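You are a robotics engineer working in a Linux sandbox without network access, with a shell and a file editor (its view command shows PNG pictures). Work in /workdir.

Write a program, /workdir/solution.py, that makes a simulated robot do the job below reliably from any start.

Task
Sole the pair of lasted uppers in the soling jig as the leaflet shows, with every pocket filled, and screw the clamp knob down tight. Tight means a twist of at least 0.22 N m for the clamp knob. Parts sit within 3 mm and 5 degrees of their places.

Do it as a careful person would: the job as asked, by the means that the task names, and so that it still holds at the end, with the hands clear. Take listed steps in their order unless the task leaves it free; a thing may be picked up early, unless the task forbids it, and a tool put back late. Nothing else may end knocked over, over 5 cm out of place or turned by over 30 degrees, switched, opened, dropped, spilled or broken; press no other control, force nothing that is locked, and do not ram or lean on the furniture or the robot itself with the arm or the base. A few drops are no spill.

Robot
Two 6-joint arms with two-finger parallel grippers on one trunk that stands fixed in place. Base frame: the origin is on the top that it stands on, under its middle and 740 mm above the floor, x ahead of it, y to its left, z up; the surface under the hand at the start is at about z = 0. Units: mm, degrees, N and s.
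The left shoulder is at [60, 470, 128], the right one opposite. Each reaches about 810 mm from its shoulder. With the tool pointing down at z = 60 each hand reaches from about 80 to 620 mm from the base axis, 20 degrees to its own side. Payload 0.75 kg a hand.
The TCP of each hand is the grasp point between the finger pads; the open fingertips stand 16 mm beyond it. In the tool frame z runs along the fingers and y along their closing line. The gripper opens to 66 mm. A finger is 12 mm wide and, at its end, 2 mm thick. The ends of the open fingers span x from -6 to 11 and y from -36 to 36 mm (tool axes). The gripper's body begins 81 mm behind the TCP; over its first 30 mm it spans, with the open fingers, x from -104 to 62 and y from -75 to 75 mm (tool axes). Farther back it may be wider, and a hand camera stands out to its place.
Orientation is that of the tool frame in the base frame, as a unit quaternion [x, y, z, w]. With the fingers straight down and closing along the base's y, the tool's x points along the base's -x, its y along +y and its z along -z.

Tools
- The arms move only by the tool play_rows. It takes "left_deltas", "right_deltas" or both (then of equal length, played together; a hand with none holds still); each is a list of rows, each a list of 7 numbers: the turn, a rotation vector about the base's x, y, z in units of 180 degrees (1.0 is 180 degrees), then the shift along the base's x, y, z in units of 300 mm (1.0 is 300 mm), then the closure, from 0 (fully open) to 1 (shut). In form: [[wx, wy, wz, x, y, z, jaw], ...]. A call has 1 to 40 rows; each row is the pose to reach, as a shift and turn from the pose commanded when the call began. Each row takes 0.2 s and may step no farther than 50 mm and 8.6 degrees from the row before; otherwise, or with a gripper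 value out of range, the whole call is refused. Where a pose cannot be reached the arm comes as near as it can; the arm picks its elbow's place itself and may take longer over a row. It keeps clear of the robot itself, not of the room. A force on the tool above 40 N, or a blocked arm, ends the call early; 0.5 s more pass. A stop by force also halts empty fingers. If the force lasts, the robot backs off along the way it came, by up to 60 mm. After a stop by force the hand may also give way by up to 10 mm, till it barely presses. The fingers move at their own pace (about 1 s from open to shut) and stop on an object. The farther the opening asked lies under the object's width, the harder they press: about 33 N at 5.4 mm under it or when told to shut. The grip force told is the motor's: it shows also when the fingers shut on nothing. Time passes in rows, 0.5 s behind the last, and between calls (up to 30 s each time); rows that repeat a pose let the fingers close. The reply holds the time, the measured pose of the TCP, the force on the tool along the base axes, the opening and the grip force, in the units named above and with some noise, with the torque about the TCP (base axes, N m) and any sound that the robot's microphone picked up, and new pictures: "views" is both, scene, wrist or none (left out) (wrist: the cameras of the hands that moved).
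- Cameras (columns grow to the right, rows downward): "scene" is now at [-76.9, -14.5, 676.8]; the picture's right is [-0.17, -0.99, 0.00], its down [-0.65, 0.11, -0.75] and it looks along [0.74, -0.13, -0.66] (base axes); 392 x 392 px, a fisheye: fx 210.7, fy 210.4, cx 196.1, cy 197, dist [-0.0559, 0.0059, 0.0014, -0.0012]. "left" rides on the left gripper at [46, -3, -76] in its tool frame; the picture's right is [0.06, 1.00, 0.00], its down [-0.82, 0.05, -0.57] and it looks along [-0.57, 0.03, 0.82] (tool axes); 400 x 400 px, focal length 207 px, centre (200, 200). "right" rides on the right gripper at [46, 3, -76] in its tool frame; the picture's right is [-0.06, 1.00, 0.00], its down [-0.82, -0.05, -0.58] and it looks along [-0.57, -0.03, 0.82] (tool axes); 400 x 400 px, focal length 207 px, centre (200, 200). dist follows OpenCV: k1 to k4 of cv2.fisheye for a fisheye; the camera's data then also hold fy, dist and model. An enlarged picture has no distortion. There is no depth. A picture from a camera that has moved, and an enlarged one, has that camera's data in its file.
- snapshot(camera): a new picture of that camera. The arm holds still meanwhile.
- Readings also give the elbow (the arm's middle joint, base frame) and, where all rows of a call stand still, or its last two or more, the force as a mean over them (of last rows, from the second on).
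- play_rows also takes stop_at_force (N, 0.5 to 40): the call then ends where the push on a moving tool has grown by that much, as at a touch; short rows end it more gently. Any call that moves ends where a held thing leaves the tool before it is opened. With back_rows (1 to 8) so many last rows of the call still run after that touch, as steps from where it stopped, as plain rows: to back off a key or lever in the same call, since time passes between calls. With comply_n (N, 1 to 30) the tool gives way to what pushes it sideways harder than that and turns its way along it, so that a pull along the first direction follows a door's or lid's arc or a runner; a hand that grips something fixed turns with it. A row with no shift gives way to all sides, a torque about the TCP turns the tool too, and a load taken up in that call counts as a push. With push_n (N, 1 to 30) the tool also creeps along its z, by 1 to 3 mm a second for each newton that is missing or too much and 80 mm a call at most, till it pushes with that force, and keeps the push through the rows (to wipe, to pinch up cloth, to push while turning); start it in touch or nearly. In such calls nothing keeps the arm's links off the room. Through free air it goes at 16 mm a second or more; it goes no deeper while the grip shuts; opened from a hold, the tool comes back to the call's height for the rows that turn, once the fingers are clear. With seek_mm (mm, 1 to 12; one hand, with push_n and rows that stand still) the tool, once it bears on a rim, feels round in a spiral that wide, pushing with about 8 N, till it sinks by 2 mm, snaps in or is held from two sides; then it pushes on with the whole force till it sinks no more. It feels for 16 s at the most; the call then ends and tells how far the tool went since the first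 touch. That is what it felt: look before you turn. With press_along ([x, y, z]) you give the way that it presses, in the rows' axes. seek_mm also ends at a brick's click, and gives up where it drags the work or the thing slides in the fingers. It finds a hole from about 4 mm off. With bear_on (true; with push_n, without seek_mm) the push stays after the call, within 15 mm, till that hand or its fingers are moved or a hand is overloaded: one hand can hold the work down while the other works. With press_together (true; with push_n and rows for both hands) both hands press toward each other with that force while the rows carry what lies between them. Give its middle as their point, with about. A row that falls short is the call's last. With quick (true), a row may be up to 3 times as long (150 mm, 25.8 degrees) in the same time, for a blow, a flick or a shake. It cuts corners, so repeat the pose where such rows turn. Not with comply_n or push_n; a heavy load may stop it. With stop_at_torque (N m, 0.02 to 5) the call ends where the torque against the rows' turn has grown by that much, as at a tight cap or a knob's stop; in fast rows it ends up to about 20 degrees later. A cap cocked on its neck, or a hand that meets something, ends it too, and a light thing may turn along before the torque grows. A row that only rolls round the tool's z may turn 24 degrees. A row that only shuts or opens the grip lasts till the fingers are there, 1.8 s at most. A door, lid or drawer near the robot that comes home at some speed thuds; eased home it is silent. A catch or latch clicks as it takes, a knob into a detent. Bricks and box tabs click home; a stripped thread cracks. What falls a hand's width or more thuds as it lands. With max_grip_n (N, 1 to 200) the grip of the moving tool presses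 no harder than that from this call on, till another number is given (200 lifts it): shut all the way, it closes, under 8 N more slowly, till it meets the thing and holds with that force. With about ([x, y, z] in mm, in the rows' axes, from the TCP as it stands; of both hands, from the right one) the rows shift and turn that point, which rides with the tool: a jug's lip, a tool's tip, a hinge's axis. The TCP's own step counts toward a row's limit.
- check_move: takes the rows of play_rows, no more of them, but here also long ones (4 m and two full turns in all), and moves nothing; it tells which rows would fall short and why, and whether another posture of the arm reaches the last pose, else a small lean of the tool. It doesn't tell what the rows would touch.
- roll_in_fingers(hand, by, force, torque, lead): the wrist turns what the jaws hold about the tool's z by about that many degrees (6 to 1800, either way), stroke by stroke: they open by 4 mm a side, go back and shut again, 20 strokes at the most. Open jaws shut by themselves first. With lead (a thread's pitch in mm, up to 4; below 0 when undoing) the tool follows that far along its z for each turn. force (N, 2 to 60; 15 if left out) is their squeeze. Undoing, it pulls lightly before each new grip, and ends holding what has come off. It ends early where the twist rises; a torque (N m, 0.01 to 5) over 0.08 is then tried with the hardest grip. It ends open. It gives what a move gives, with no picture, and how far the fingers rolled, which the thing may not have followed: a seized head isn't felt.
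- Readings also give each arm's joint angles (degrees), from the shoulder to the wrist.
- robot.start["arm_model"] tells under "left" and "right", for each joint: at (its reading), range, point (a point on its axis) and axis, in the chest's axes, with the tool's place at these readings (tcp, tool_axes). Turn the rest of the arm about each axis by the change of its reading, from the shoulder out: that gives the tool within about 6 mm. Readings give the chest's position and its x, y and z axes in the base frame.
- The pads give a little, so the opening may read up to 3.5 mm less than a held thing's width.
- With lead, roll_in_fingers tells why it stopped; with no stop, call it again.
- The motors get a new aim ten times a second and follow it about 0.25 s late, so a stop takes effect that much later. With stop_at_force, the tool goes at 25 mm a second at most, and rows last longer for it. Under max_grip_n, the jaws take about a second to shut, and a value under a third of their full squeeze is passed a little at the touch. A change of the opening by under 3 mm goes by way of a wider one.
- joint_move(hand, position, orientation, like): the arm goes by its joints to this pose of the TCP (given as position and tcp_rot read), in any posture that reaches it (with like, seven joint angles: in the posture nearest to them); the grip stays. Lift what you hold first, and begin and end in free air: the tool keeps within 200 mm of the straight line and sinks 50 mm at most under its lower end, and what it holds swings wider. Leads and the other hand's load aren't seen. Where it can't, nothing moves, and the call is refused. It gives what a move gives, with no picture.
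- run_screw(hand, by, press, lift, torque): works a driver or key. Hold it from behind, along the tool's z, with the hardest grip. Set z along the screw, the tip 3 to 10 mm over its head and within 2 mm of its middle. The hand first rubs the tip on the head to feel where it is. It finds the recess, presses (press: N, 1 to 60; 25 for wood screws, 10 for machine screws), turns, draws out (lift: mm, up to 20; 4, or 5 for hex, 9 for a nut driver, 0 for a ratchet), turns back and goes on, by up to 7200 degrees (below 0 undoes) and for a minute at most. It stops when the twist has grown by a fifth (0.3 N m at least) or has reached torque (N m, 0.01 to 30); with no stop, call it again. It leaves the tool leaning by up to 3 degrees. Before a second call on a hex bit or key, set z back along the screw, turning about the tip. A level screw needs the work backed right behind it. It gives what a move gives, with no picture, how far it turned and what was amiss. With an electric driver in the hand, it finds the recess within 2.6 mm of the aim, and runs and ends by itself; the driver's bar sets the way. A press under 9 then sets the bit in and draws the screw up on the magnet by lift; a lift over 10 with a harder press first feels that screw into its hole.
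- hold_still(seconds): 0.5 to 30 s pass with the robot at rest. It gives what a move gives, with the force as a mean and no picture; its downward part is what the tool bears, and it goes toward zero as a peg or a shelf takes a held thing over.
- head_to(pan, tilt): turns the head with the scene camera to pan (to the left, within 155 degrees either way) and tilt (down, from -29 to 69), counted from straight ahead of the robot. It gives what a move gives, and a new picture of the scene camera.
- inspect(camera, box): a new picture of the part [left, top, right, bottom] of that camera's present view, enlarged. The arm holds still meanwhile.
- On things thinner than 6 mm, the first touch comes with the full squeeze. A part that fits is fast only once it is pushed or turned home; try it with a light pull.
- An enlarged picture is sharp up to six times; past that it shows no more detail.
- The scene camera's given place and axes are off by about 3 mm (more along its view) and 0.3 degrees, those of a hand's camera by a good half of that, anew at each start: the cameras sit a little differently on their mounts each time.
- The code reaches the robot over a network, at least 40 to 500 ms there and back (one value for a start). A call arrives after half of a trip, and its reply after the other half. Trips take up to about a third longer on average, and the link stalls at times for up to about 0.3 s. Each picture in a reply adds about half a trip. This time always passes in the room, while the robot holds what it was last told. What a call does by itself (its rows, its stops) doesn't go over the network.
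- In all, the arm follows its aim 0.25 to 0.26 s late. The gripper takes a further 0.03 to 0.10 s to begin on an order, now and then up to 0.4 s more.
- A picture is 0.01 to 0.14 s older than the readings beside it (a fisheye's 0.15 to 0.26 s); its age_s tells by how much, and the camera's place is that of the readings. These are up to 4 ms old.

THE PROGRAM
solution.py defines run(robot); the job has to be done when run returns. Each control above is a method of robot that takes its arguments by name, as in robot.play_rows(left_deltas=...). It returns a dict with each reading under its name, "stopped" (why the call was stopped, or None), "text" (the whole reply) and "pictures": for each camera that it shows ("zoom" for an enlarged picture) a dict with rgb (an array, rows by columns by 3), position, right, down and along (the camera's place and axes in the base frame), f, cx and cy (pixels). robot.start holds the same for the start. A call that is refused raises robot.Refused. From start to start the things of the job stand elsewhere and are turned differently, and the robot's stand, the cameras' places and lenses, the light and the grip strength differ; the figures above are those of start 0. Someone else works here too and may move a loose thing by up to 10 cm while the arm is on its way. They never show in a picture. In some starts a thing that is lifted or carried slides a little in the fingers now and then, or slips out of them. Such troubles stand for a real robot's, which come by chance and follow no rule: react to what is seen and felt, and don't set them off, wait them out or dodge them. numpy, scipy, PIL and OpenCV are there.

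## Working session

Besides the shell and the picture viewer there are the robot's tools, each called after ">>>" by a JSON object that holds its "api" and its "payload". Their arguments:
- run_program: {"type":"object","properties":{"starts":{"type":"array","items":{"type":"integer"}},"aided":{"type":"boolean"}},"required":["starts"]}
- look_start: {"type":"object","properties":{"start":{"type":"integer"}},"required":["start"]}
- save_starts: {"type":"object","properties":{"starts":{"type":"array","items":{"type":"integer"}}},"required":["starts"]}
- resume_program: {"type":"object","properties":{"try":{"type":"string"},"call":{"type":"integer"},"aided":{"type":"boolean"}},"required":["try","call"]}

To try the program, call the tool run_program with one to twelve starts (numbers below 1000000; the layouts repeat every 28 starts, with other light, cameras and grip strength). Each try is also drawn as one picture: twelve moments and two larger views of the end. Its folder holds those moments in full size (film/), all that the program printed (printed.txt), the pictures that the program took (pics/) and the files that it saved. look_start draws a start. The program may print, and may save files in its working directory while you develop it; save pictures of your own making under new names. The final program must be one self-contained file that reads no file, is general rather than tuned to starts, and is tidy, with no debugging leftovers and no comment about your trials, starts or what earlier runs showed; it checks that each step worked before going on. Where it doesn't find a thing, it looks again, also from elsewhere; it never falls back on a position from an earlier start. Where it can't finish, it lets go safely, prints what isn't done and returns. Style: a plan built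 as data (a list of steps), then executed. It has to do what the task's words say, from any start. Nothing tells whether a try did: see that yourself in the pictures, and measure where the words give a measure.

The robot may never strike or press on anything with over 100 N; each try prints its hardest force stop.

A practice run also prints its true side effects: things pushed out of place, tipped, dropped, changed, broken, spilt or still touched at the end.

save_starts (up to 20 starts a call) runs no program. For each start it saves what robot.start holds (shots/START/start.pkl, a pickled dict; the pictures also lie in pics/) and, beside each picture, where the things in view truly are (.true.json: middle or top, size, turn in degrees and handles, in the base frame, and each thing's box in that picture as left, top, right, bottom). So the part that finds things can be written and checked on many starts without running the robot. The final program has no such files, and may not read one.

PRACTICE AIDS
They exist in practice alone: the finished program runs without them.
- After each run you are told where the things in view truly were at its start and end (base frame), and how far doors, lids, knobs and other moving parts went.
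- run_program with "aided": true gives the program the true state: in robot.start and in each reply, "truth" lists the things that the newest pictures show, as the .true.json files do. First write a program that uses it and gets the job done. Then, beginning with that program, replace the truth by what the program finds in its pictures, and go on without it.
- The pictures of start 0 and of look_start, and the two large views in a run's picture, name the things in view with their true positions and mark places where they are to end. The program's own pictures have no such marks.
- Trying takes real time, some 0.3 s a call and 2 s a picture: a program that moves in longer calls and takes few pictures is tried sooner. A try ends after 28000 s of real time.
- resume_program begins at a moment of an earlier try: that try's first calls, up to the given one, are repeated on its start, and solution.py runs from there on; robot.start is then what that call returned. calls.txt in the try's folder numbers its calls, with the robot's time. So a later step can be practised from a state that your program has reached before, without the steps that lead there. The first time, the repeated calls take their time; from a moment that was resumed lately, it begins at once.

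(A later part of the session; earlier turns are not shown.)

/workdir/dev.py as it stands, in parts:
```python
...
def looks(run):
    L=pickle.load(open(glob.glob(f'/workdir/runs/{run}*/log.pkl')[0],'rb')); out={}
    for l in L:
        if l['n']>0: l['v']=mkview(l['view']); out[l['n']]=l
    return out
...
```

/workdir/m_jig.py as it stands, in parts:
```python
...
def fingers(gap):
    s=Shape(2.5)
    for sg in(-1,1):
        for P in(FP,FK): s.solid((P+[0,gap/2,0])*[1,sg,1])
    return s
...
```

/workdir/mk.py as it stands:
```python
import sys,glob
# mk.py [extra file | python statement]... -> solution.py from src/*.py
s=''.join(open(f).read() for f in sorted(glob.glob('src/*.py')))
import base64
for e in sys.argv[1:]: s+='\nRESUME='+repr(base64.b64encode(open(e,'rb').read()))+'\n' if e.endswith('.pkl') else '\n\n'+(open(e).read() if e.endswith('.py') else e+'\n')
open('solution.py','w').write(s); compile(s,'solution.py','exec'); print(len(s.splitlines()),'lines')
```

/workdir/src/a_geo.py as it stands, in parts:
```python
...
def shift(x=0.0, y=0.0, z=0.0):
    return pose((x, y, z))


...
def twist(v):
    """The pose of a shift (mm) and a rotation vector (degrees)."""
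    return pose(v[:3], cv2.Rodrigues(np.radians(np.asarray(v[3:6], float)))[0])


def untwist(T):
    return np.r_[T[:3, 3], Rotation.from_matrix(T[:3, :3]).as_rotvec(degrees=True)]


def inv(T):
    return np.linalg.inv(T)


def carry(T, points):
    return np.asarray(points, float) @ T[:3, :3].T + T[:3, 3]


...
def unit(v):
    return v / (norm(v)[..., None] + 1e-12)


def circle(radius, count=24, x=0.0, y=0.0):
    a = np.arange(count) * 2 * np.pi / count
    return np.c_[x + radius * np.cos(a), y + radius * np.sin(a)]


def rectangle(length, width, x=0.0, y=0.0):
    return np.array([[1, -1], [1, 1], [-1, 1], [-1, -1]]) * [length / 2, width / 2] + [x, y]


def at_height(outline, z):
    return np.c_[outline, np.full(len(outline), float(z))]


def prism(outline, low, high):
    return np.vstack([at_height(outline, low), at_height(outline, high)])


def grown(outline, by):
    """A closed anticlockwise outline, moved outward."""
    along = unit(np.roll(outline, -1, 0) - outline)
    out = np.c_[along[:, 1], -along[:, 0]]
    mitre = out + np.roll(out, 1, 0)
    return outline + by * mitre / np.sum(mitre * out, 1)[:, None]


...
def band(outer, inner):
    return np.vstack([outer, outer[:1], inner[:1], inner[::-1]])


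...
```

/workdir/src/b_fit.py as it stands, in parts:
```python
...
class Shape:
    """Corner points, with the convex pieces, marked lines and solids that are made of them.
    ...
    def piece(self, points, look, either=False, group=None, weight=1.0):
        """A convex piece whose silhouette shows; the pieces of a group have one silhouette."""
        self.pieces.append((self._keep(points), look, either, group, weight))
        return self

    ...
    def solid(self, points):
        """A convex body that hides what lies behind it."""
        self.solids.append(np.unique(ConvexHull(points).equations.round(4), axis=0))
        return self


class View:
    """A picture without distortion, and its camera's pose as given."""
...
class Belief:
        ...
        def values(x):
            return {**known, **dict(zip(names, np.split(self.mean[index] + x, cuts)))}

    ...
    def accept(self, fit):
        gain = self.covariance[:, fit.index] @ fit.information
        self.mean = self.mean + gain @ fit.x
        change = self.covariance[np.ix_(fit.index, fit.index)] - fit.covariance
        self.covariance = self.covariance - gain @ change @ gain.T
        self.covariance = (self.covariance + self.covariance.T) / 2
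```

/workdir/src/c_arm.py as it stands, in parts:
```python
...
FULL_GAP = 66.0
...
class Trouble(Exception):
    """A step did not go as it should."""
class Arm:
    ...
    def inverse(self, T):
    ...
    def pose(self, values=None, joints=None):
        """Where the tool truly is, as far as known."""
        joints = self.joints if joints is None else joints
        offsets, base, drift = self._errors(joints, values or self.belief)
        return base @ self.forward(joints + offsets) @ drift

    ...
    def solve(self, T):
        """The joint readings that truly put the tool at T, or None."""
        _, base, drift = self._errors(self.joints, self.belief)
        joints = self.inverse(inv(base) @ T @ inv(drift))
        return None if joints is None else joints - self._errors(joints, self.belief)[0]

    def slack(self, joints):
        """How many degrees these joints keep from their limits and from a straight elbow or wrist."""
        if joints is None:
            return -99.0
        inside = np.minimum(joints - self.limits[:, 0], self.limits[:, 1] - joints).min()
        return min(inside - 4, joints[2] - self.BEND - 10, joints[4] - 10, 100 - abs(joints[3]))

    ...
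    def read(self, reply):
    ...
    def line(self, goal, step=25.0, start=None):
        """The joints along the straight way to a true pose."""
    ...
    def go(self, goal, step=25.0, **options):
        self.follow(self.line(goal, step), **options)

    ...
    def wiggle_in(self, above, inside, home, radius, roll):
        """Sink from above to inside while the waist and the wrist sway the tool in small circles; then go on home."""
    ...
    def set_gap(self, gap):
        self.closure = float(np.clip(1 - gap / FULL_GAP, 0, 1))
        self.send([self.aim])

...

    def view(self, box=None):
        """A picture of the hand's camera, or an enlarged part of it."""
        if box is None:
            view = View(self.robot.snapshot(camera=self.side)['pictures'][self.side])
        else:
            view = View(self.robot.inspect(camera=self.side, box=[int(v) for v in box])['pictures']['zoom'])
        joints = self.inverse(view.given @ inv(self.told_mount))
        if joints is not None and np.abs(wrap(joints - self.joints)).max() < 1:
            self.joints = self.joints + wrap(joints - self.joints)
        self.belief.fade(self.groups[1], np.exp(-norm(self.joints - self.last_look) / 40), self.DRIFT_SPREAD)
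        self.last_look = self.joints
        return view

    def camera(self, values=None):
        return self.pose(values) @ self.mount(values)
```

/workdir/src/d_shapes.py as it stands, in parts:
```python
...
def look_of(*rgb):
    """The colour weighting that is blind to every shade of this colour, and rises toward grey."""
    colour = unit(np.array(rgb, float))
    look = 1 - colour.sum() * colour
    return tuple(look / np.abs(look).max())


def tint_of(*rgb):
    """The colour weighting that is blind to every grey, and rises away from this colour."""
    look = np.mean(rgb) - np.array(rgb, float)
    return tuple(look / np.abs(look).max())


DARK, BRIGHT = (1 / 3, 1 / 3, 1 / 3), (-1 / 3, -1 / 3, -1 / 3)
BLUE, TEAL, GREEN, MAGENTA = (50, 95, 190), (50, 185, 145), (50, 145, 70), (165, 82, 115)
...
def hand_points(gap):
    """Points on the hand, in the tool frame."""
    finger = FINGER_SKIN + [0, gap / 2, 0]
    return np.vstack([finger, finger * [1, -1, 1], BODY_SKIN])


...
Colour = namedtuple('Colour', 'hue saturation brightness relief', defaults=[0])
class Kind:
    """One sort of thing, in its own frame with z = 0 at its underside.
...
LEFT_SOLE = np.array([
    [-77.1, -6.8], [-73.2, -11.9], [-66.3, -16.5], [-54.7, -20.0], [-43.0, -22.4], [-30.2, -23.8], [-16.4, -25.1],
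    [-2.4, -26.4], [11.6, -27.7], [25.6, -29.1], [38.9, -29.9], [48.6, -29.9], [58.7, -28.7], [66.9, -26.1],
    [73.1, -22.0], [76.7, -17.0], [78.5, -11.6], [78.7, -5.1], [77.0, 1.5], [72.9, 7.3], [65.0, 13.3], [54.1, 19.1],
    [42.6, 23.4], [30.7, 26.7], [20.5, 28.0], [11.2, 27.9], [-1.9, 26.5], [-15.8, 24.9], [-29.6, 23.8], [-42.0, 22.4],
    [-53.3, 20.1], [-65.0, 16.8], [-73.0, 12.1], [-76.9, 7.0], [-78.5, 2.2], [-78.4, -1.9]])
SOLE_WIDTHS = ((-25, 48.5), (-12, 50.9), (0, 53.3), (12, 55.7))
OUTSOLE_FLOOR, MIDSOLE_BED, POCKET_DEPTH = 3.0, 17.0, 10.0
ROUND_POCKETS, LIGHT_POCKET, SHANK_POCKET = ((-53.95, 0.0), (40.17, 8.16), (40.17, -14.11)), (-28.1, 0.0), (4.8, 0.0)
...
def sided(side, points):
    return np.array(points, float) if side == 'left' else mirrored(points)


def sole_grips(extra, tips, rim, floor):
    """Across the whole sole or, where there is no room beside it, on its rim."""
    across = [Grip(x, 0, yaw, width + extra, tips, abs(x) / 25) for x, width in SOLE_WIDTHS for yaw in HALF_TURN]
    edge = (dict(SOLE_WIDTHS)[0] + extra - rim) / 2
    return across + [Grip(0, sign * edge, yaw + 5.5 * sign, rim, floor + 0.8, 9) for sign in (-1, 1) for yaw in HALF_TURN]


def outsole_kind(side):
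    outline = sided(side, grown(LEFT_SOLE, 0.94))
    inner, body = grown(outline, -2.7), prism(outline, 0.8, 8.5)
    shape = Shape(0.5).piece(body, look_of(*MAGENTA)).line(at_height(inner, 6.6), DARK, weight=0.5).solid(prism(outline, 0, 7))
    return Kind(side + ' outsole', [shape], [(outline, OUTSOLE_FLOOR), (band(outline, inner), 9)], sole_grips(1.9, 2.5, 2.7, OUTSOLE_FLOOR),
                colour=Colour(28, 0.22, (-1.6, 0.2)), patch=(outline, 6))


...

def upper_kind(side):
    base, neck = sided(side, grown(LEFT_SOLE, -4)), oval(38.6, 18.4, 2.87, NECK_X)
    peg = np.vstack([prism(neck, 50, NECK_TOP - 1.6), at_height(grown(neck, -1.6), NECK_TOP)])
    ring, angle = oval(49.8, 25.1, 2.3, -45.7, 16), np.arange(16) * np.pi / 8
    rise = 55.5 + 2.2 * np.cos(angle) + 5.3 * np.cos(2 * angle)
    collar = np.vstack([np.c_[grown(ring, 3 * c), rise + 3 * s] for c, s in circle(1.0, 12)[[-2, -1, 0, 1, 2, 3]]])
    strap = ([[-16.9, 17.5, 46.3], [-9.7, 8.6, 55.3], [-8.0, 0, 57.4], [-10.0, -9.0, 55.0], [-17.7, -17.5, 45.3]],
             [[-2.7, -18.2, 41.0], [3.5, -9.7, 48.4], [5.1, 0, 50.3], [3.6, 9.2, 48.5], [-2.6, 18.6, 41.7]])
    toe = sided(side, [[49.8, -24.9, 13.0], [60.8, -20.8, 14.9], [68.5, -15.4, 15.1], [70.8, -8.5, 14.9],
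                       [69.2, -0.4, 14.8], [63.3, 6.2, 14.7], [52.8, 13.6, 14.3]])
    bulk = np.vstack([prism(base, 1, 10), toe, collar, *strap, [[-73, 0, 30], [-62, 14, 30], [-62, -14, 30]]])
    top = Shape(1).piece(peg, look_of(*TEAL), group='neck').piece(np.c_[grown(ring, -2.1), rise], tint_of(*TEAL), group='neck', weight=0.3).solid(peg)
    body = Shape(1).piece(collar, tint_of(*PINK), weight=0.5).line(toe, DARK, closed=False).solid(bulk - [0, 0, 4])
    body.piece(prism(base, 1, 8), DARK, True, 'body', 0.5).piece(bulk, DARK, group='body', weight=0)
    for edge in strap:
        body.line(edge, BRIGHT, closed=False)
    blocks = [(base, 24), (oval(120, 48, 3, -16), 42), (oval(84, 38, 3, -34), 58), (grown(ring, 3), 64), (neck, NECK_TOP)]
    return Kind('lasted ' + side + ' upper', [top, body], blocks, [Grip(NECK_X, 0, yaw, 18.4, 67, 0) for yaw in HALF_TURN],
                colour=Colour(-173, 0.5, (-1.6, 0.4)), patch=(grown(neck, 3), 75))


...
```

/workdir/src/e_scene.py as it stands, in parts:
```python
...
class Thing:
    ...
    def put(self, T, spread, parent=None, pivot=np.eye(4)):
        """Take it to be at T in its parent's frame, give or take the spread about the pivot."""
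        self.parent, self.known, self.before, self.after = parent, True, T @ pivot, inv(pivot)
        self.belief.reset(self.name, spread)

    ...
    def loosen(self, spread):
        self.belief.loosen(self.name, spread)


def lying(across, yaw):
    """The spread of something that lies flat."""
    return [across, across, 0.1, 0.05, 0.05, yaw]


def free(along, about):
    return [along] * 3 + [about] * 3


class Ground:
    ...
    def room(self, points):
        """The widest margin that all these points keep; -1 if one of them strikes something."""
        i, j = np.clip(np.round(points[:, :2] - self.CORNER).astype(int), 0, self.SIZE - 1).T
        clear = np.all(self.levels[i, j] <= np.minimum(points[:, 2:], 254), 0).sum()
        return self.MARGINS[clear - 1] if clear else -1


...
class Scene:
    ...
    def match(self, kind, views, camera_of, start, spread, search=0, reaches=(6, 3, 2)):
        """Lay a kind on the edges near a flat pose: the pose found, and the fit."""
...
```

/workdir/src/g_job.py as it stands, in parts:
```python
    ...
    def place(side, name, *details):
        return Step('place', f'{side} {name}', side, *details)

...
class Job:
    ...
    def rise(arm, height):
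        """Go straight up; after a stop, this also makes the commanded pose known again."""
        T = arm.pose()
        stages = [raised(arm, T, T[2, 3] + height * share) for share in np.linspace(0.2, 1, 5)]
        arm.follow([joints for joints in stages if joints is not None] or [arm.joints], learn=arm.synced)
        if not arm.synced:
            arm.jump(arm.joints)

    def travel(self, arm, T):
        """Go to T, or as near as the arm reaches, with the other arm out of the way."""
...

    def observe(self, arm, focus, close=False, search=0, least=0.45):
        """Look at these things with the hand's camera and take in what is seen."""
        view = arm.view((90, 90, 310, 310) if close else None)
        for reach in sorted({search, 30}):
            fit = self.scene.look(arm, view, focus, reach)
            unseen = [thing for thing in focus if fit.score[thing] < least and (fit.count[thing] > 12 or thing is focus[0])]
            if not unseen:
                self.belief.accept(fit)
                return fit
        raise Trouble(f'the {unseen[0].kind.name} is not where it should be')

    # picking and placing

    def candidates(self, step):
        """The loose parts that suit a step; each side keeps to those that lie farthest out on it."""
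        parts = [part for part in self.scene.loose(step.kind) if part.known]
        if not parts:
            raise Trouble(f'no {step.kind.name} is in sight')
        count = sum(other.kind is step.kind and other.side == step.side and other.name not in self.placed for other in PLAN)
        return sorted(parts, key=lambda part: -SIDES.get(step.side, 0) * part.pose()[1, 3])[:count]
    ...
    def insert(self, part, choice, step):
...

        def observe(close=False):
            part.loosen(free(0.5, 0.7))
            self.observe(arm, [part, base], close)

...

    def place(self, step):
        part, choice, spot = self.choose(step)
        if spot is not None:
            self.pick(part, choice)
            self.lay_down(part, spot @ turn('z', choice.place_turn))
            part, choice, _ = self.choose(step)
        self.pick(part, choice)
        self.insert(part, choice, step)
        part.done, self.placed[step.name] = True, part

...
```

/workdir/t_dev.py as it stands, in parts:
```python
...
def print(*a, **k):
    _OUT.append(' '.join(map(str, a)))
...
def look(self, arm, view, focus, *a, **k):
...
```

View /tmp/m.png

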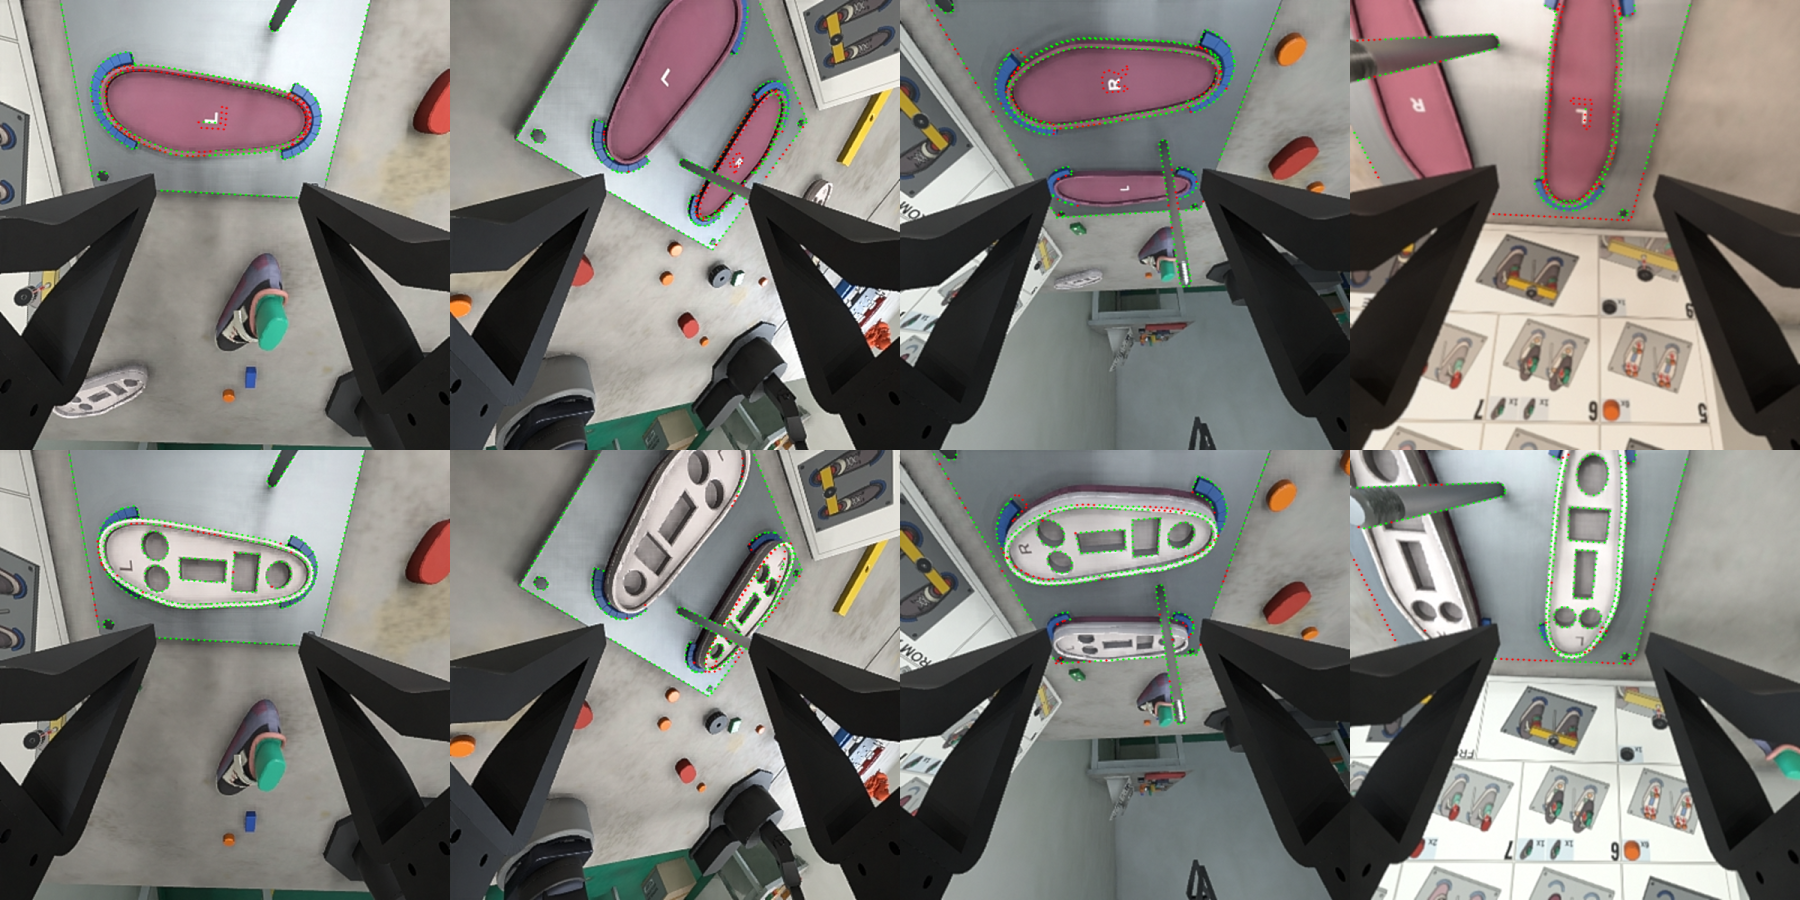

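```bash
cd /workdir && python - <<'E'
p='src/d_shapes.py'; s=open(p).read()
a=s.index('def outsole_kind'); b=s.index('def upper_kind')
s=s[:a]+'''def sole_edge(side, margin, z):
    return at_height(sided(side, grown(LEFT_SOLE, margin)), z)


def outsole_kind(side):
    outline, inner = (sole_edge(side, margin, 0)[:, :2] for margin in (1.4, -1.5))
    shape = Shape(0.5).piece(np.vstack([sole_edge(side, 1.54, 1.6), sole_edge(side, 1.41, 7.9)]), look_of(*MAGENTA), weight=0.6)
    shape.piece(np.vstack([sole_edge(side, 0.66, 0.4), sole_edge(side, 1.29, 8.4)]), tint_of(*MAGENTA), weight=0.6)
    shape.line(at_height(inner, 6.4), DARK, weight=0.3).solid(prism(outline, -1.5, 7))
    return Kind(side + ' outsole', [shape], [(outline, OUTSOLE_FLOOR), (band(outline, inner), 9)], sole_grips(2.8, 2.5, 2.9, OUTSOLE_FLOOR),
                colour=Colour(28, 0.22, (-1.6, 0.2)), patch=(outline, 6))


def midsole_kind(side):
    outline, inner = (sole_edge(side, margin, 0)[:, :2] for margin in (0.9, -2.66))
    shape = Shape(-0.3)
    for pocket in [circle(9.6, 20, *centre) for centre in ROUND_POCKETS] + [rectangle(19.2, 27.05, *LIGHT_POCKET),
                                                                            rectangle(35.3, 15.35, *SHANK_POCKET)]:
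        shape.line(at_height(sided(side, pocket), 16.35), DARK)
    shape.line(at_height(inner, 21.0), DARK, weight=0.3).line(sole_edge(side, -0.1, 22.85), BRIGHT, weight=0.4)
    shape.solid(prism(outline, -1, MIDSOLE_BED - 2.5))
    return Kind(side + ' midsole', [shape], [(outline, MIDSOLE_BED), (band(outline, inner), 22.8)], sole_grips(2.6, 13, 3.5, MIDSOLE_BED),
                colour=Colour(None, 0.3, (-0.9, 2.0), 0.04), patch=(outline, 18))


'''+s[b:]
s=s.replace("OUTSOLE_FLOOR, MIDSOLE_BED, POCKET_DEPTH = 3.0, 17.0, 10.0","OUTSOLE_FLOOR, MIDSOLE_BED, POCKET_DEPTH = 3.15, 16.8, 10.0")
open(p,'w').write(s)

p='src/g_job.py'; s=open(p).read()
a=s.index('    def observe(self, arm, focus'); b=s.index('    # picking and placing')
s=s[:a]+'''    def observe(self, arm, focus, search=0, least=0.4):
        """Look at these things with the hand's camera and take in what is seen."""
        view, fits = arm.view(), []
        for reach in sorted({search, 10, 30}):
            fits.append(self.scene.look(arm, view, focus, reach))
            if fits[-1].score[focus[0]] > 0.72:
                break
        fit = max(fits, key=lambda fit: fit.score[focus[0]] - fit.surprise / 100)
        for thing in focus:
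            if fit.score[thing] < (least if thing is focus[0] else 0.25 * (fit.count[thing] > 40)):
                raise Trouble(f'the {thing.kind.name} is not where it should be')
        self.belief.accept(fit)
        return fit

    def step_back(self, arm):
        """Move the hand so that its camera sees aslant what lies below the fingers."""
        T, ground = arm.pose(), self.scene.ground()
        back = unit(T[:3, 0] * [1, 1, 0])
        for way, lift in ((60, 0), (60, 25), (35, 0)):
            goal = shift(*(way * back)) @ shift(z=lift) @ T
            if arm.slack(arm.solve(goal)) >= 0 and ground.room(carry(goal, hand_points(arm.gap))) >= 8:
                return self.travel(arm, goal)

'''+s[b:]
a=s.index('        def observe(close=False):'); b=s.index('    def place(self, step):')
s=s[:a]+'''        def observe():
            part.loosen(free(0.5, 0.7))
            self.observe(arm, [part, base])

        self.travel(arm, goal(entry + 30))
        if base is not self.scene.jig:
            base.loosen(lying(0.3, 0.3))
        observe()
        lead = np.zeros(3)
        for attempt in range(4):
            arm.go(goal(entry + 5), 8)
            observe()
            heights = entry + 2, max(entry - 6, standoff - 1), standoff - 2.5
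            arm.wiggle_in(*(shift(*lead) @ goal(height) for height in heights), 2.0, 0.8)
            observe()
            miss = inv(base.pose() @ seat) @ part.pose()
            proud = carry(miss, at_height(part.kind.blocks[0][0], 0))[:, 2].max() - standoff
            print('   miss', untwist(miss).round(1), 'proud', round(proud, 1), arm.force)
            if proud < 3.0 or attempt == 3:
                break
            lead[:2] += 0.6 * (base.pose() @ seat - part.pose())[:2, 3]
        else:
            raise Trouble(f'the {part.kind.name} does not go into its place')
        arm.set_gap(part.width + 5)
        part.put(seat, [0.4, 0.4, 2.5, 2, 2, 1.5], base)
        self.rise(arm, 30)
        arm.closure = 0.0
        self.step_back(arm)
        self.observe(arm, [part], least=0.0)
        print('   rests', self.belief[part.name].round(1))
        part.put(part.before @ twist(self.belief[part.name] * [1, 1, 0, 0, 0, 1]), [0.4, 0.4, 0.2, 0.1, 0.1, 0.3], base)

'''+s[b:]
s=s.replace("ground.room(carry(goal, hand_points(arm.gap))) >= 8","ground.room(carry(goal, hand_points(FULL_GAP))) >= 8")
open(p,'w').write(s)
p='src/c_arm.py'; s=open(p).read()
a=s.index('    def view(self, box=None):'); b=s.index("        joints = self.inverse(view.given")
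s=s[:a]+'''    def view(self):
        """A picture of the hand's camera."""
        view = View(self.robot.snapshot(camera=self.side)['pictures'][self.side])
'''+s[b:]
open(p,'w').write(s)
E
cat > /tmp/o.py <<'E'
exec(open('m_ref.py').read())
for r in ['016_start0','016_start5','017_start0','017_start17','017_start5']:
    L=looks(r); l=[l for l in L.values() if l['step'].startswith('tour')][-1]; J=inv(l['things']['jig'][1])
    print(r,[(n[:9],*untwist(J@T)[[0,1,5]].round(1).tolist()) for n,(k,T) in l['things'].items() if 'sole' in k and T[2,3]>5])
E
python /tmp/o.py
python mk.py t_dev.py "TOURS=('right inner pad','right upper','right cap','press bar')"
```

```text
016_start0 [('left outs', 2.5, 61.6, 0.3), ('right out', 2.8, -61.9, -0.3)]
016_start5 [('left outs', 3.0, 61.8, 0.2), ('right out', 2.6, -62.1, -0.4)]
017_start0 [('left outs', 2.2, 62.7, 0.0), ('right out', 2.9, -61.6, -0.2), ('left mids', 2.2, 63.1, -0.1), ('right mid', 3.0, -61.3, -0.2)]
017_start17 [('left outs', 2.3, 62.0, -0.1), ('right out', 2.4, -62.7, 0.1), ('left mids', 2.0, 62.0, -0.2), ('right mid', 2.5, -63.2, 0.2)]
017_start5 [('left outs', 2.3, 62.4, 0.1), ('right out', 2.1, -62.6, 0.8), ('left mids', 2.0, 62.5, 0.0), ('right mid', 2.0, -61.8, 0.3)]
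1663 lines
```

>>> {"api": "run_program", "payload": {"starts": [0,5,17,11]}}

```text
start 0: the program ran to its end; ended at 1418 s after 537 calls; force stops 0; side effects: none; picture: runs/018_start0/film.png
truly, at the start (base frame, mm): left outsole middle [169.0, 303.0, 5.0], turned -84.0 degrees; left midsole middle [506.0, 463.0, 11.0], turned 36.0 degrees; lasted left upper middle [311.0, 294.0, 41.0], turned 77.0 degrees; cushion pad middle [191.0, -60.0, 5.0], turned -138.0 degrees; cushion pad middle [321.0, 474.0, 5.0], turned -79.0 degrees; heel light middle [445.0, 204.0, 5.0], turned 13.0 degrees; arch shank middle [292.0, 429.0, 5.0], turned 92.0 degrees; press cap middle [174.0, 69.0, 9.0], turned -106.0 degrees; right outsole middle [348.0, -154.0, 5.0], turned 8.0 degrees; right midsole middle [381.0, -260.0, 11.0], turned 15.0 degrees; lasted right upper middle [319.0, -397.0, 41.0], turned -4.0 degrees; cushion pad middle [232.0, -40.0, 5.0], turned -152.0 degrees; cushion pad middle [250.0, -296.0, 5.0], turned 46.0 degrees; heel light middle [233.0, -208.0, 5.0], turned 122.0 degrees; arch shank middle [271.0, -474.0, 5.0], turned -98.0 degrees; press cap middle [125.0, -168.0, 9.0], turned 60.0 degrees
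truly, at the end (base frame, mm): left outsole middle [363.0, 90.0, 16.0], turned 0.0 degrees; left midsole middle [363.0, 90.0, 27.0], turned 0.0 degrees; lasted left upper middle [363.0, 90.0, 73.0], turned 0.0 degrees; press cap middle [320.0, 91.0, 116.0], turned -180.0 degrees; right outsole middle [363.0, -30.0, 16.0], turned 0.0 degrees; right midsole middle [363.0, -30.0, 27.0], turned 0.0 degrees; lasted right upper middle [362.0, -29.0, 73.0], turned 0.0 degrees; press cap middle [319.0, -29.0, 116.0], turned 180.0 degrees; press bar middle [319.0, 30.0, 131.0], turned -90.0 degrees; clamp knob middle [318.0, 30.0, 153.0], turned -94.0 degrees; left cavity frame middle [388.0, -789.0, 14.0], turned -90.0 degrees
right outer pad: the cushion pad is not where it should be
END calls 537 t 1417.8 real 1796

start 5: the program ran to its end; ended at 1559 s after 594 calls; force stops 0; side effects: none; picture: runs/018_start5/film.png
truly, at the start (base frame, mm): left outsole middle [432.0, 189.0, 5.0], turned 2.0 degrees; left midsole middle [448.0, 334.0, 11.0], turned -3.0 degrees; lasted left upper middle [502.0, 467.0, 41.0], turned 148.0 degrees; cushion pad middle [273.0, -79.0, 5.0], turned 105.0 degrees; cushion pad middle [296.0, 247.0, 5.0], turned 27.0 degrees; cushion pad middle [321.0, 157.0, 5.0], turned -59.0 degrees; heel light middle [266.0, 137.0, 5.0], turned 117.0 degrees; arch shank middle [352.0, 399.0, 5.0], turned 174.0 degrees; press cap middle [267.0, 345.0, 9.0], turned 155.0 degrees; right outsole middle [412.0, -210.0, 5.0], turned -178.0 degrees; right midsole middle [574.0, -318.0, 11.0], turned 17.0 degrees; lasted right upper middle [423.0, -505.0, 41.0], turned -45.0 degrees; cushion pad middle [251.0, -137.0,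 5.0], turned 81.0 degrees; cushion pad middle [224.0, -242.0, 5.0], turned -35.0 degrees; heel light middle [179.0, -344.0, 5.0], turned 28.0 degrees; press cap middle [155.0, -60.0, 9.0], turned -33.0 degrees
truly, at the end (base frame, mm): left outsole middle [412.0, 41.0, 16.0], turned 0.0 degrees; left midsole middle [411.0, 41.0, 27.0], turned 0.0 degrees; lasted left upper middle [410.0, 41.0, 73.0], turned 0.0 degrees; cushion pad middle [452.0, 28.0, 26.0], turned 70.0 degrees; press cap middle [366.0, 41.0, 116.0], turned 0.0 degrees; right outsole middle [413.0, -81.0, 16.0], turned 0.0 degrees; right midsole middle [413.0, -80.0, 27.0], turned 0.0 degrees; lasted right upper middle [412.0, -80.0, 73.0], turned 0.0 degrees; press cap middle [368.0, -81.0, 116.0], turned -179.0 degrees; press bar middle [368.0, -20.0, 131.0], turned -90.0 degrees; clamp knob middle [369.0, -20.0, 153.0], turned 62.0 degrees
left inner pad: the left midsole is not where it should be
END calls 594 t 1559.2 real 2070

start 17: the program ran to its end; ended at 1834 s after 669 calls; force stops 0; side effects: none; picture: runs/018_start17/film.png
truly, at the start (base frame, mm): left outsole middle [387.0, 224.0, 5.0], turned 0.0 degrees; left midsole middle [322.0, 319.0, 11.0], turned -177.0 degrees; lasted left upper middle [578.0, 414.0, 41.0], turned 81.0 degrees; cushion pad middle [219.0, 218.0, 5.0], turned -57.0 degrees; cushion pad middle [358.0, 405.0, 5.0], turned -102.0 degrees; heel light middle [345.0, 450.0, 5.0], turned 117.0 degrees; arch shank middle [259.0, 423.0, 5.0], turned 121.0 degrees; press cap middle [95.0, 299.0, 9.0], turned -17.0 degrees; right outsole middle [304.0, -432.0, 5.0], turned 150.0 degrees; right midsole middle [336.0,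 -223.0, 11.0], turned 9.0 degrees; lasted right upper middle [580.0, -304.0, 41.0], turned -18.0 degrees; cushion pad middle [224.0, 29.0, 5.0], turned -65.0 degrees; heel light middle [188.0, -103.0, 5.0], turned 145.0 degrees; arch shank middle [98.0, -319.0, 5.0], turned -113.0 degrees; press cap middle [102.0, -175.0, 9.0], turned -178.0 degrees; press bar middle [519.0, -458.0, 6.0], turned -119.0 degrees
truly, at the end (base frame, mm): left outsole middle [363.0, 90.0, 16.0], turned 0.0 degrees; left midsole middle [363.0, 90.0, 27.0], turned 1.0 degrees; lasted left upper middle [364.0, 90.0, 73.0], turned 1.0 degrees; press cap middle [321.0, 91.0, 116.0], turned -179.0 degrees; right midsole middle [363.0, -30.0, 27.0], turned -1.0 degrees; lasted right upper middle [363.0, -30.0, 73.0], turned 0.0 degrees; press cap middle [319.0, -31.0, 116.0], turned 0.0 degrees; press bar middle [318.0, 29.0, 131.0], turned -90.0 degrees; clamp knob middle [318.0, 30.0, 153.0], turned 166.0 degrees; left cavity frame middle [388.0, -789.0, 14.0], turned -90.0 degrees
left midsole: the left midsole is not where it should be
left upper: the left midsole is not where it should be
left upper: the left midsole is not where it should be
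END calls 669 t 1833.5 real 2452

start 11: the program ran to its end; ended at 1571 s after 691 calls; force stops 0; side effects: none; picture: runs/018_start11/film.png
truly, at the start (base frame, mm): left outsole middle [396.0, 86.0, 5.0], turned 180.0 degrees; left midsole middle [494.0, 204.0, 11.0], turned 168.0 degrees; lasted left upper middle [287.0, 230.0, 41.0], turned -100.0 degrees; cushion pad middle [302.0, 428.0, 5.0], turned -166.0 degrees; heel light middle [233.0, -27.0, 5.0], turned 132.0 degrees; arch shank middle [81.0, 201.0, 5.0], turned 92.0 degrees; press cap middle [52.0, 107.0, 9.0], turned 26.0 degrees; right outsole middle [381.0, -243.0, 5.0], turned 1.0 degrees; right midsole middle [354.0, -344.0, 11.0], turned 4.0 degrees; lasted right upper middle [459.0, -521.0, 41.0], turned 108.0 degrees; cushion pad middle [257.0, -407.0, 5.0], turned 5.0 degrees; cushion pad middle [237.0, -292.0, 5.0], turned -72.0 degrees; heel light middle [25.0, -305.0, 5.0], turned -88.0 degrees; arch shank middle [48.0, -199.0, 5.0], turned 139.0 degrees; press cap middle [260.0, -475.0, 9.0], turned 24.0 degrees; press bar middle [591.0, -434.0, 6.0], turned -39.0 degrees
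truly, at the end (base frame, mm): left midsole middle [363.0, -10.0, 27.0], turned 0.0 degrees; lasted left upper middle [363.0, -10.0, 73.0], turned 0.0 degrees; press cap middle [263.0, 208.0, 9.0], turned 136.0 degrees; right outsole middle [363.0, -130.0, 16.0], turned 0.0 degrees; right midsole middle [363.0, -130.0, 27.0], turned 0.0 degrees; lasted right upper middle [362.0, -129.0, 73.0], turned 0.0 degrees; press cap middle [260.0, -475.0, 9.0], turned 24.0 degrees; press bar middle [591.0, -434.0, 6.0], turned -39.0 degrees; clamp knob middle [144.0, 83.0, 9.0], turned -167.0 degrees
left outsole: the jig is not where it should be
left arch shank: the left midsole is not where it should be
left upper: the left midsole is not where it should be
left upper: the lasted left upper is not where it should be
left cap: the lasted left upper is not where it should be
left cap: the lasted left upper is not where it should be
left cap: the lasted left upper is not where it should be
left cap: the lasted left upper is not where it should be
left cap: the lasted left upper is not where it should be
left cap: the lasted left upper is not where it should be
Not done: left cap, right cap, press bar, clamp knob
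END calls 691 t 1571.3 real 2214
```

```bash
cd /workdir && cat > S.py <<'E'
import sys,glob,re
# S.py run: one line per step
for f in sorted(glob.glob(f'/workdir/runs/{sys.argv[1]}*/out.txt')):
    print(f.split('/')[-2]); cur=''
    for l in open(f):
        l=l.rstrip()
        if l.startswith('=='):
            if cur and (len(sys.argv)<3 or re.search(sys.argv[2],cur)): print(cur)
            cur=re.sub(r' call (\d+) t .*',r' c\1',l[3:]).replace('left','L').replace('right','R')
        elif 'choice' in l: cur+=' '+re.sub(r'.*\] (.)\w+ cost (\S+) w (\d+) lean (\d+)',r'\1 \2 w\3 l\4',l)
        elif l.startswith('   miss'): cur+=' |'+re.sub(r'\s+',' ',l[8:l.index('proud')+10])
        elif l.startswith('   rests'): cur+=' R'+re.sub(r'\s+',' ',l[9:])
        elif l.startswith('  L'): m=re.match(r'  L(\d+)',l); last=m.group(1)
        elif not l.startswith('  gap'): cur+=f' !!L{last} '+l[-60:]
    print(cur)
E
python S.py 018_start0; python S.py 018_start17
```

```text
018_start0
L outsole c30 l 2.8 w56 l6 |[-0.1 -0.2 1. 0.3 -0.9 -0.2] proud 2.3  R[-0.1 0. 0.1 1.2 -1.5 -0. ]
R outsole c49 r 2.9 w56 l0 |[ 0.3 0.8 1.5 -0.4 -0.4 -0.1] proud 2.1  R[-0. 0.1 -0.3 -1.9 -1.7 0.1]
L midsole c66 l 2.7 w56 l6 |[ 0.8 -0.2 -0.6 -0.2 -0.2 0.2] proud -0.2 R[ 0.3 -0.3 -0.2 -0.2 -0.2 0.1]
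R midsole c84 r 2.8 w56 l6 |[ 0.6 1. -0.9 0.3 -0.5 -0.3] proud -0.1 R[ 0.1 0.4 -0.7 0.4 -0.4 -0.4]
L arch shank c101 l 2.6 w34 l0 |[0.3 1. 7. 1.1 0.4 0.5] proud 1.1  R[ 0.1 -0.1 1.8 2.3 0.6 -0. ]
R arch shank c119 r 2.8 w34 l0 |[-0.5 -0.1 5.9 -0.4 0.1 -0.1] proud -0.1 R[ 0.2 0.1 4.8 1.4 0.6 -0.6]
L heel light c136 l 3.3 w18 l12 |[ 0.4 -1. 5.7 1. 0.2 0.8] proud -0.1 R[-0.1 -0.1 0. 0.4 -0.2 -0.5]
R heel light c155 r 3.3 w18 l12 |[-0.4 -0.4 6.9 0.2 -0.3 -0.5] proud 0.9  R[ 0.1 -0.1 1.8 1.2 0.6 -0.1]
L heel pad c175 l 4.7 w18 l12 |[ 0.6 -0.3 4.7 0.4 -0.8 0.3] proud -1.3 R[-0. -0.1 0.6 0.4 -0.9 -0. ]
L outer pad c193 l 4.4 w18 l6 |[ 1.9 0.5 6.2 0.5 -1.6 0.3] proud 0.4  R[ 0. 0.1 2.6 -0.2 -1.1 -0. ]
L inner pad c210 l 3.8 w18 l0 |[-0.2 -0.9 4.3 0.2 -0.7 -0.3] proud -1.6 R[-0. -0.1 1. 0.4 -1. 0. ]
R heel pad c227 r 4.5 w18 l6 |[-1.7 0.7 8.3 0.1 0.6 -0.8] proud 2.3  R[-0. -0.1 0.5 0.2 -0.5 -0. ]
R outer pad c245 r 4.4 w18 l0 !!L130 right outer pad: the cushion pad is not where it should be
R outer pad c258 r 4.4 w18 l0 |[ 0.2 0.1 3.9 -0.1 -0.5 -0.1] proud -2.1 R[-0. 0. 1.5 -0.1 -1.3 0. ]
R inner pad c277 r 4.0 w18 l6 |[ 1.3 -1.1 4.4 0.2 -1.9 -0.9] proud -1.4 R[-0. 0.1 0.8 -0.5 -0.3 0.1]
L upper c324 l 2.3 w18 l0 |[ 1.2 -0.8 0.5 0.2 -0.7 -0. ] proud 1.4  R[ 0.6 -0.2 -0.4 0.7 -0.2 -0.4]
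R upper c343 r 2.5 w18 l0 |[-0.1 0.5 -0.3 -0.3 -0. 0.1] proud -0.2 R[ 0. 0.6 -1.1 -0.3 0.3 -0.2]
L cap c393 l 3.3 w28 l0 |[-0.6 -0.5 2.6 0.8 -0.3 0.2] proud 2.9  R[-0. 0.3 2.8 -1. -0.6 -0.3]
R cap c412 r 3.5 w28 l0 |[ 0.1 -1.3 3. -0.7 -0. -0. ] proud 3.2  |[-0.5 -2. 2.9 -0.1 -0.2 0.3] proud 2.9  R[-0. -0.4 2.3 0.3 -0.4 0.2]
press bar c462 r 4.1 w28 l12 |[-1.1 0.6 3.2 -0.5 -0.2 0.3] proud 3.5  |[-0.5 -0.5 20.8 -0.6 -1.7 -0. ] proud 23.2 |[-0.6 -0.4 14.6 -0.3 -0.9 0.3] proud 16.0 |[-0.7 -0.4 14.6 -0.6 -0.8 -0. ] proud 15.8 R[-0.3 -0.1 0.9 0.2 -1.4 -0.3]
clamp knob c520 r 3.2 w36 l6 |[-0.5 0.1 0.9 -0. 0.8 -0.3] proud 1.2  R[-0. 0. -3.9 -0.2 -1.3 0.1] !!L309 END calls 537 t 1417.8 real 1796
018_start17
L outsole c30 l 2.7 w56 l6 |[-0.1 -0.6 1.6 0.1 -1.8 -0.2] proud 4.0  |[ 0.6 -0.8 2. -0.3 -2.1 -0. ] proud 5.0  |[-0.7 -0.1 1.4 -0.2 -1.6 0.3] proud 3.6  |[ 1.1 -0.5 2.4 -0.4 -2.4 -0.2] proud 5.8  R[-0. -0.5 1.7 0.7 -3.7 0. ]
R outsole c59 r 3.0 w56 l6 |[ 3.2 1.2 2.8 0.3 -1.3 -0.1] proud 4.7  |[0.4 0.8 3.5 0.7 0.3 0.1] proud 4.0  |[0.7 0.5 0.6 0.4 0.2 0.1] proud 0.9  R[0.4 0.4 0.4 1. 0.3 0.1]
L midsole c85 l 2.7 w56 l6 !!L36 left midsole: the left midsole is not where it should be
L midsole c99 l 2.7 w56 l6 |[ 1.2 0.5 1.1 -0.1 -0.6 0.2] proud 2.0  R[ 0.1 -0.3 1.3 0.6 -0.3 -0.3]
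R midsole c118 r 2.9 w56 l0 |[ 0.3 0.9 -0.6 0.3 -0.6 -0.5] proud 0.3  R[ 0.1 0.3 -0.7 0.5 -0.5 -0.5]
L arch shank c138 l 2.7 w34 l0 |[ 1.2 -0.7 4.5 -0.7 0. 0.1] proud -1.5 R[ 0.4 -0.1 0.6 2. 1.2 0.2]
R arch shank c158 r 3.7 w14 l0 |[-0.5 -0.7 4.1 0. 0.6 0. ] proud -1.8 R[-0.1 -0. 1.3 -0.1 -1.5 0.1]
L heel light c178 l 3.3 w18 l12 |[ 1.8 -1.5 8.7 -2.6 -0.3 0.3] proud 3.3  |[ 0.2 -1.4 9.4 -1.3 -0.1 0.4] proud 3.6  |[ 0.9 -1.4 9.7 -0.4 -0.4 -0.3] proud 3.8  |[ 1.6 -1.2 10.2 -2.3 -0.5 0.2] proud 4.7  R[ 0. -0. 0.3 0.6 0.4 -0.4]
R heel light c212 r 3.5 w18 l12 |[ 0.4 0.6 7.8 0.8 0.3 -0.4] proud 1.9  R[ 0. -0.1 0.3 0.3 0.2 0.1]
L heel pad c231 l 4.6 w18 l12 |[ 1.2 -0.6 4.3 0.7 -1. 0.2] proud -1.6 R[ 0. -0.3 0.2 1.2 -0.5 -0. ]
L outer pad c250 l 4.2 w18 l0 |[ 0.4 -2.2 6.9 -0.6 -1. 0.5] proud 1.0  R[ 0.1 -0.1 3.7 -0. 0.3 -0. ]
L inner pad c270 l 3.6 w18 l6 |[ 0.1 -1.5 7. -0.4 -1.1 0.1] proud 1.1  R[ 0. 0. 0.9 -0.3 0.1 -0. ]
R heel pad c287 r 4.4 w18 l6 |[-0.2 0.8 6.8 -0.4 -0.7 -0.6] proud 0.8  R[-0.1 -0. 1. 0.2 -1.2 0. ]
R outer pad c306 r 4.5 w18 l0 |[ 1.1 -3.7 7.2 -1.1 -2.2 0.1] proud 1.5  R[ 0.1 -0.1 4.2 -0. -0.1 -0. ]
R inner pad c325 r 4.1 w18 l6 |[ 0.3 1. 7.4 0. -1.1 -0.4] proud 1.5  R[ 0.2 -0.1 3.7 0.2 0.7 0.2]
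L upper c374 l 2.6 w18 l0 |[-0.1 -6.3 5.9 -1.7 -0.2 -0.2] proud 6.8  !!L227 left upper: the left midsole is not where it should be
L upper c406 l 2.3 w18 l0 !!L242 left upper: the left midsole is not where it should be
L upper c435 l 2.3 w18 l0 |[ 2.9 -0.9 -1. -0.2 0.1 -0.5] proud -0.9 R[ 0.7 -0.2 -0.5 0.1 0.3 -0.1]
R upper c452 r 2.7 w18 l0 |[ 3.3 1.9 6.3 0.7 -1.6 -0.1] proud 8.5  |[ 0.2 -0.2 0.3 0.4 0. 0.2] proud 0.5  R[-0.1 0.5 0.5 0.6 0.4 -0.5]
L cap c504 l 3.7 w28 l0 |[-0.5 -0.6 3.1 0.5 0. -0.1] proud 3.3  |[-0.8 0.4 3. 0.4 0.1 0.1] proud 3.1  |[-0.5 0. 3.1 0.4 -0.3 -0.1] proud 3.2  |[-0.7 -0.5 3.1 0.1 -0.1 -0. ] proud 3.2  R[ 0.1 -0.5 2.6 0.9 0. 0.6]
R cap c536 r 3.5 w28 l0 |[-2.2 -2.6 8.7 -1.3 0.3 0.2] proud 9.0  |[-0.7 -0.7 3.6 -1.2 -0.5 0.3] proud 4.0  |[ 0.3 -0.2 2.7 -0.8 -0.1 0.2] proud 2.9  R[ 0.1 -0.1 3.3 -0.3 -0.4 0.1]
press bar c590 r 3.6 w28 l12 |[-2.7 0.5 5.3 0.5 -0.1 0.1] proud 5.5  |[-1.2 0.4 4.1 0.3 0.1 0.3] proud 4.3  |[-1.6 0.9 6.5 0.5 0.4 0.4] proud 7.1  |[-0.6 -0.1 6.3 0.4 0.7 0.2] proud 7.3  R[ 0.5 -0.1 4. -0.1 0.8 0.2]
clamp knob c647 l 2.7 w36 l6 |[ 0.1 -0.6 -1.4 -0.3 0.1 -0.2] proud -1.3 R[-0.3 -0. -5.5 0.3 -0.4 -0.2] !!L411 END calls 669 t 1833.5 real 2452
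```

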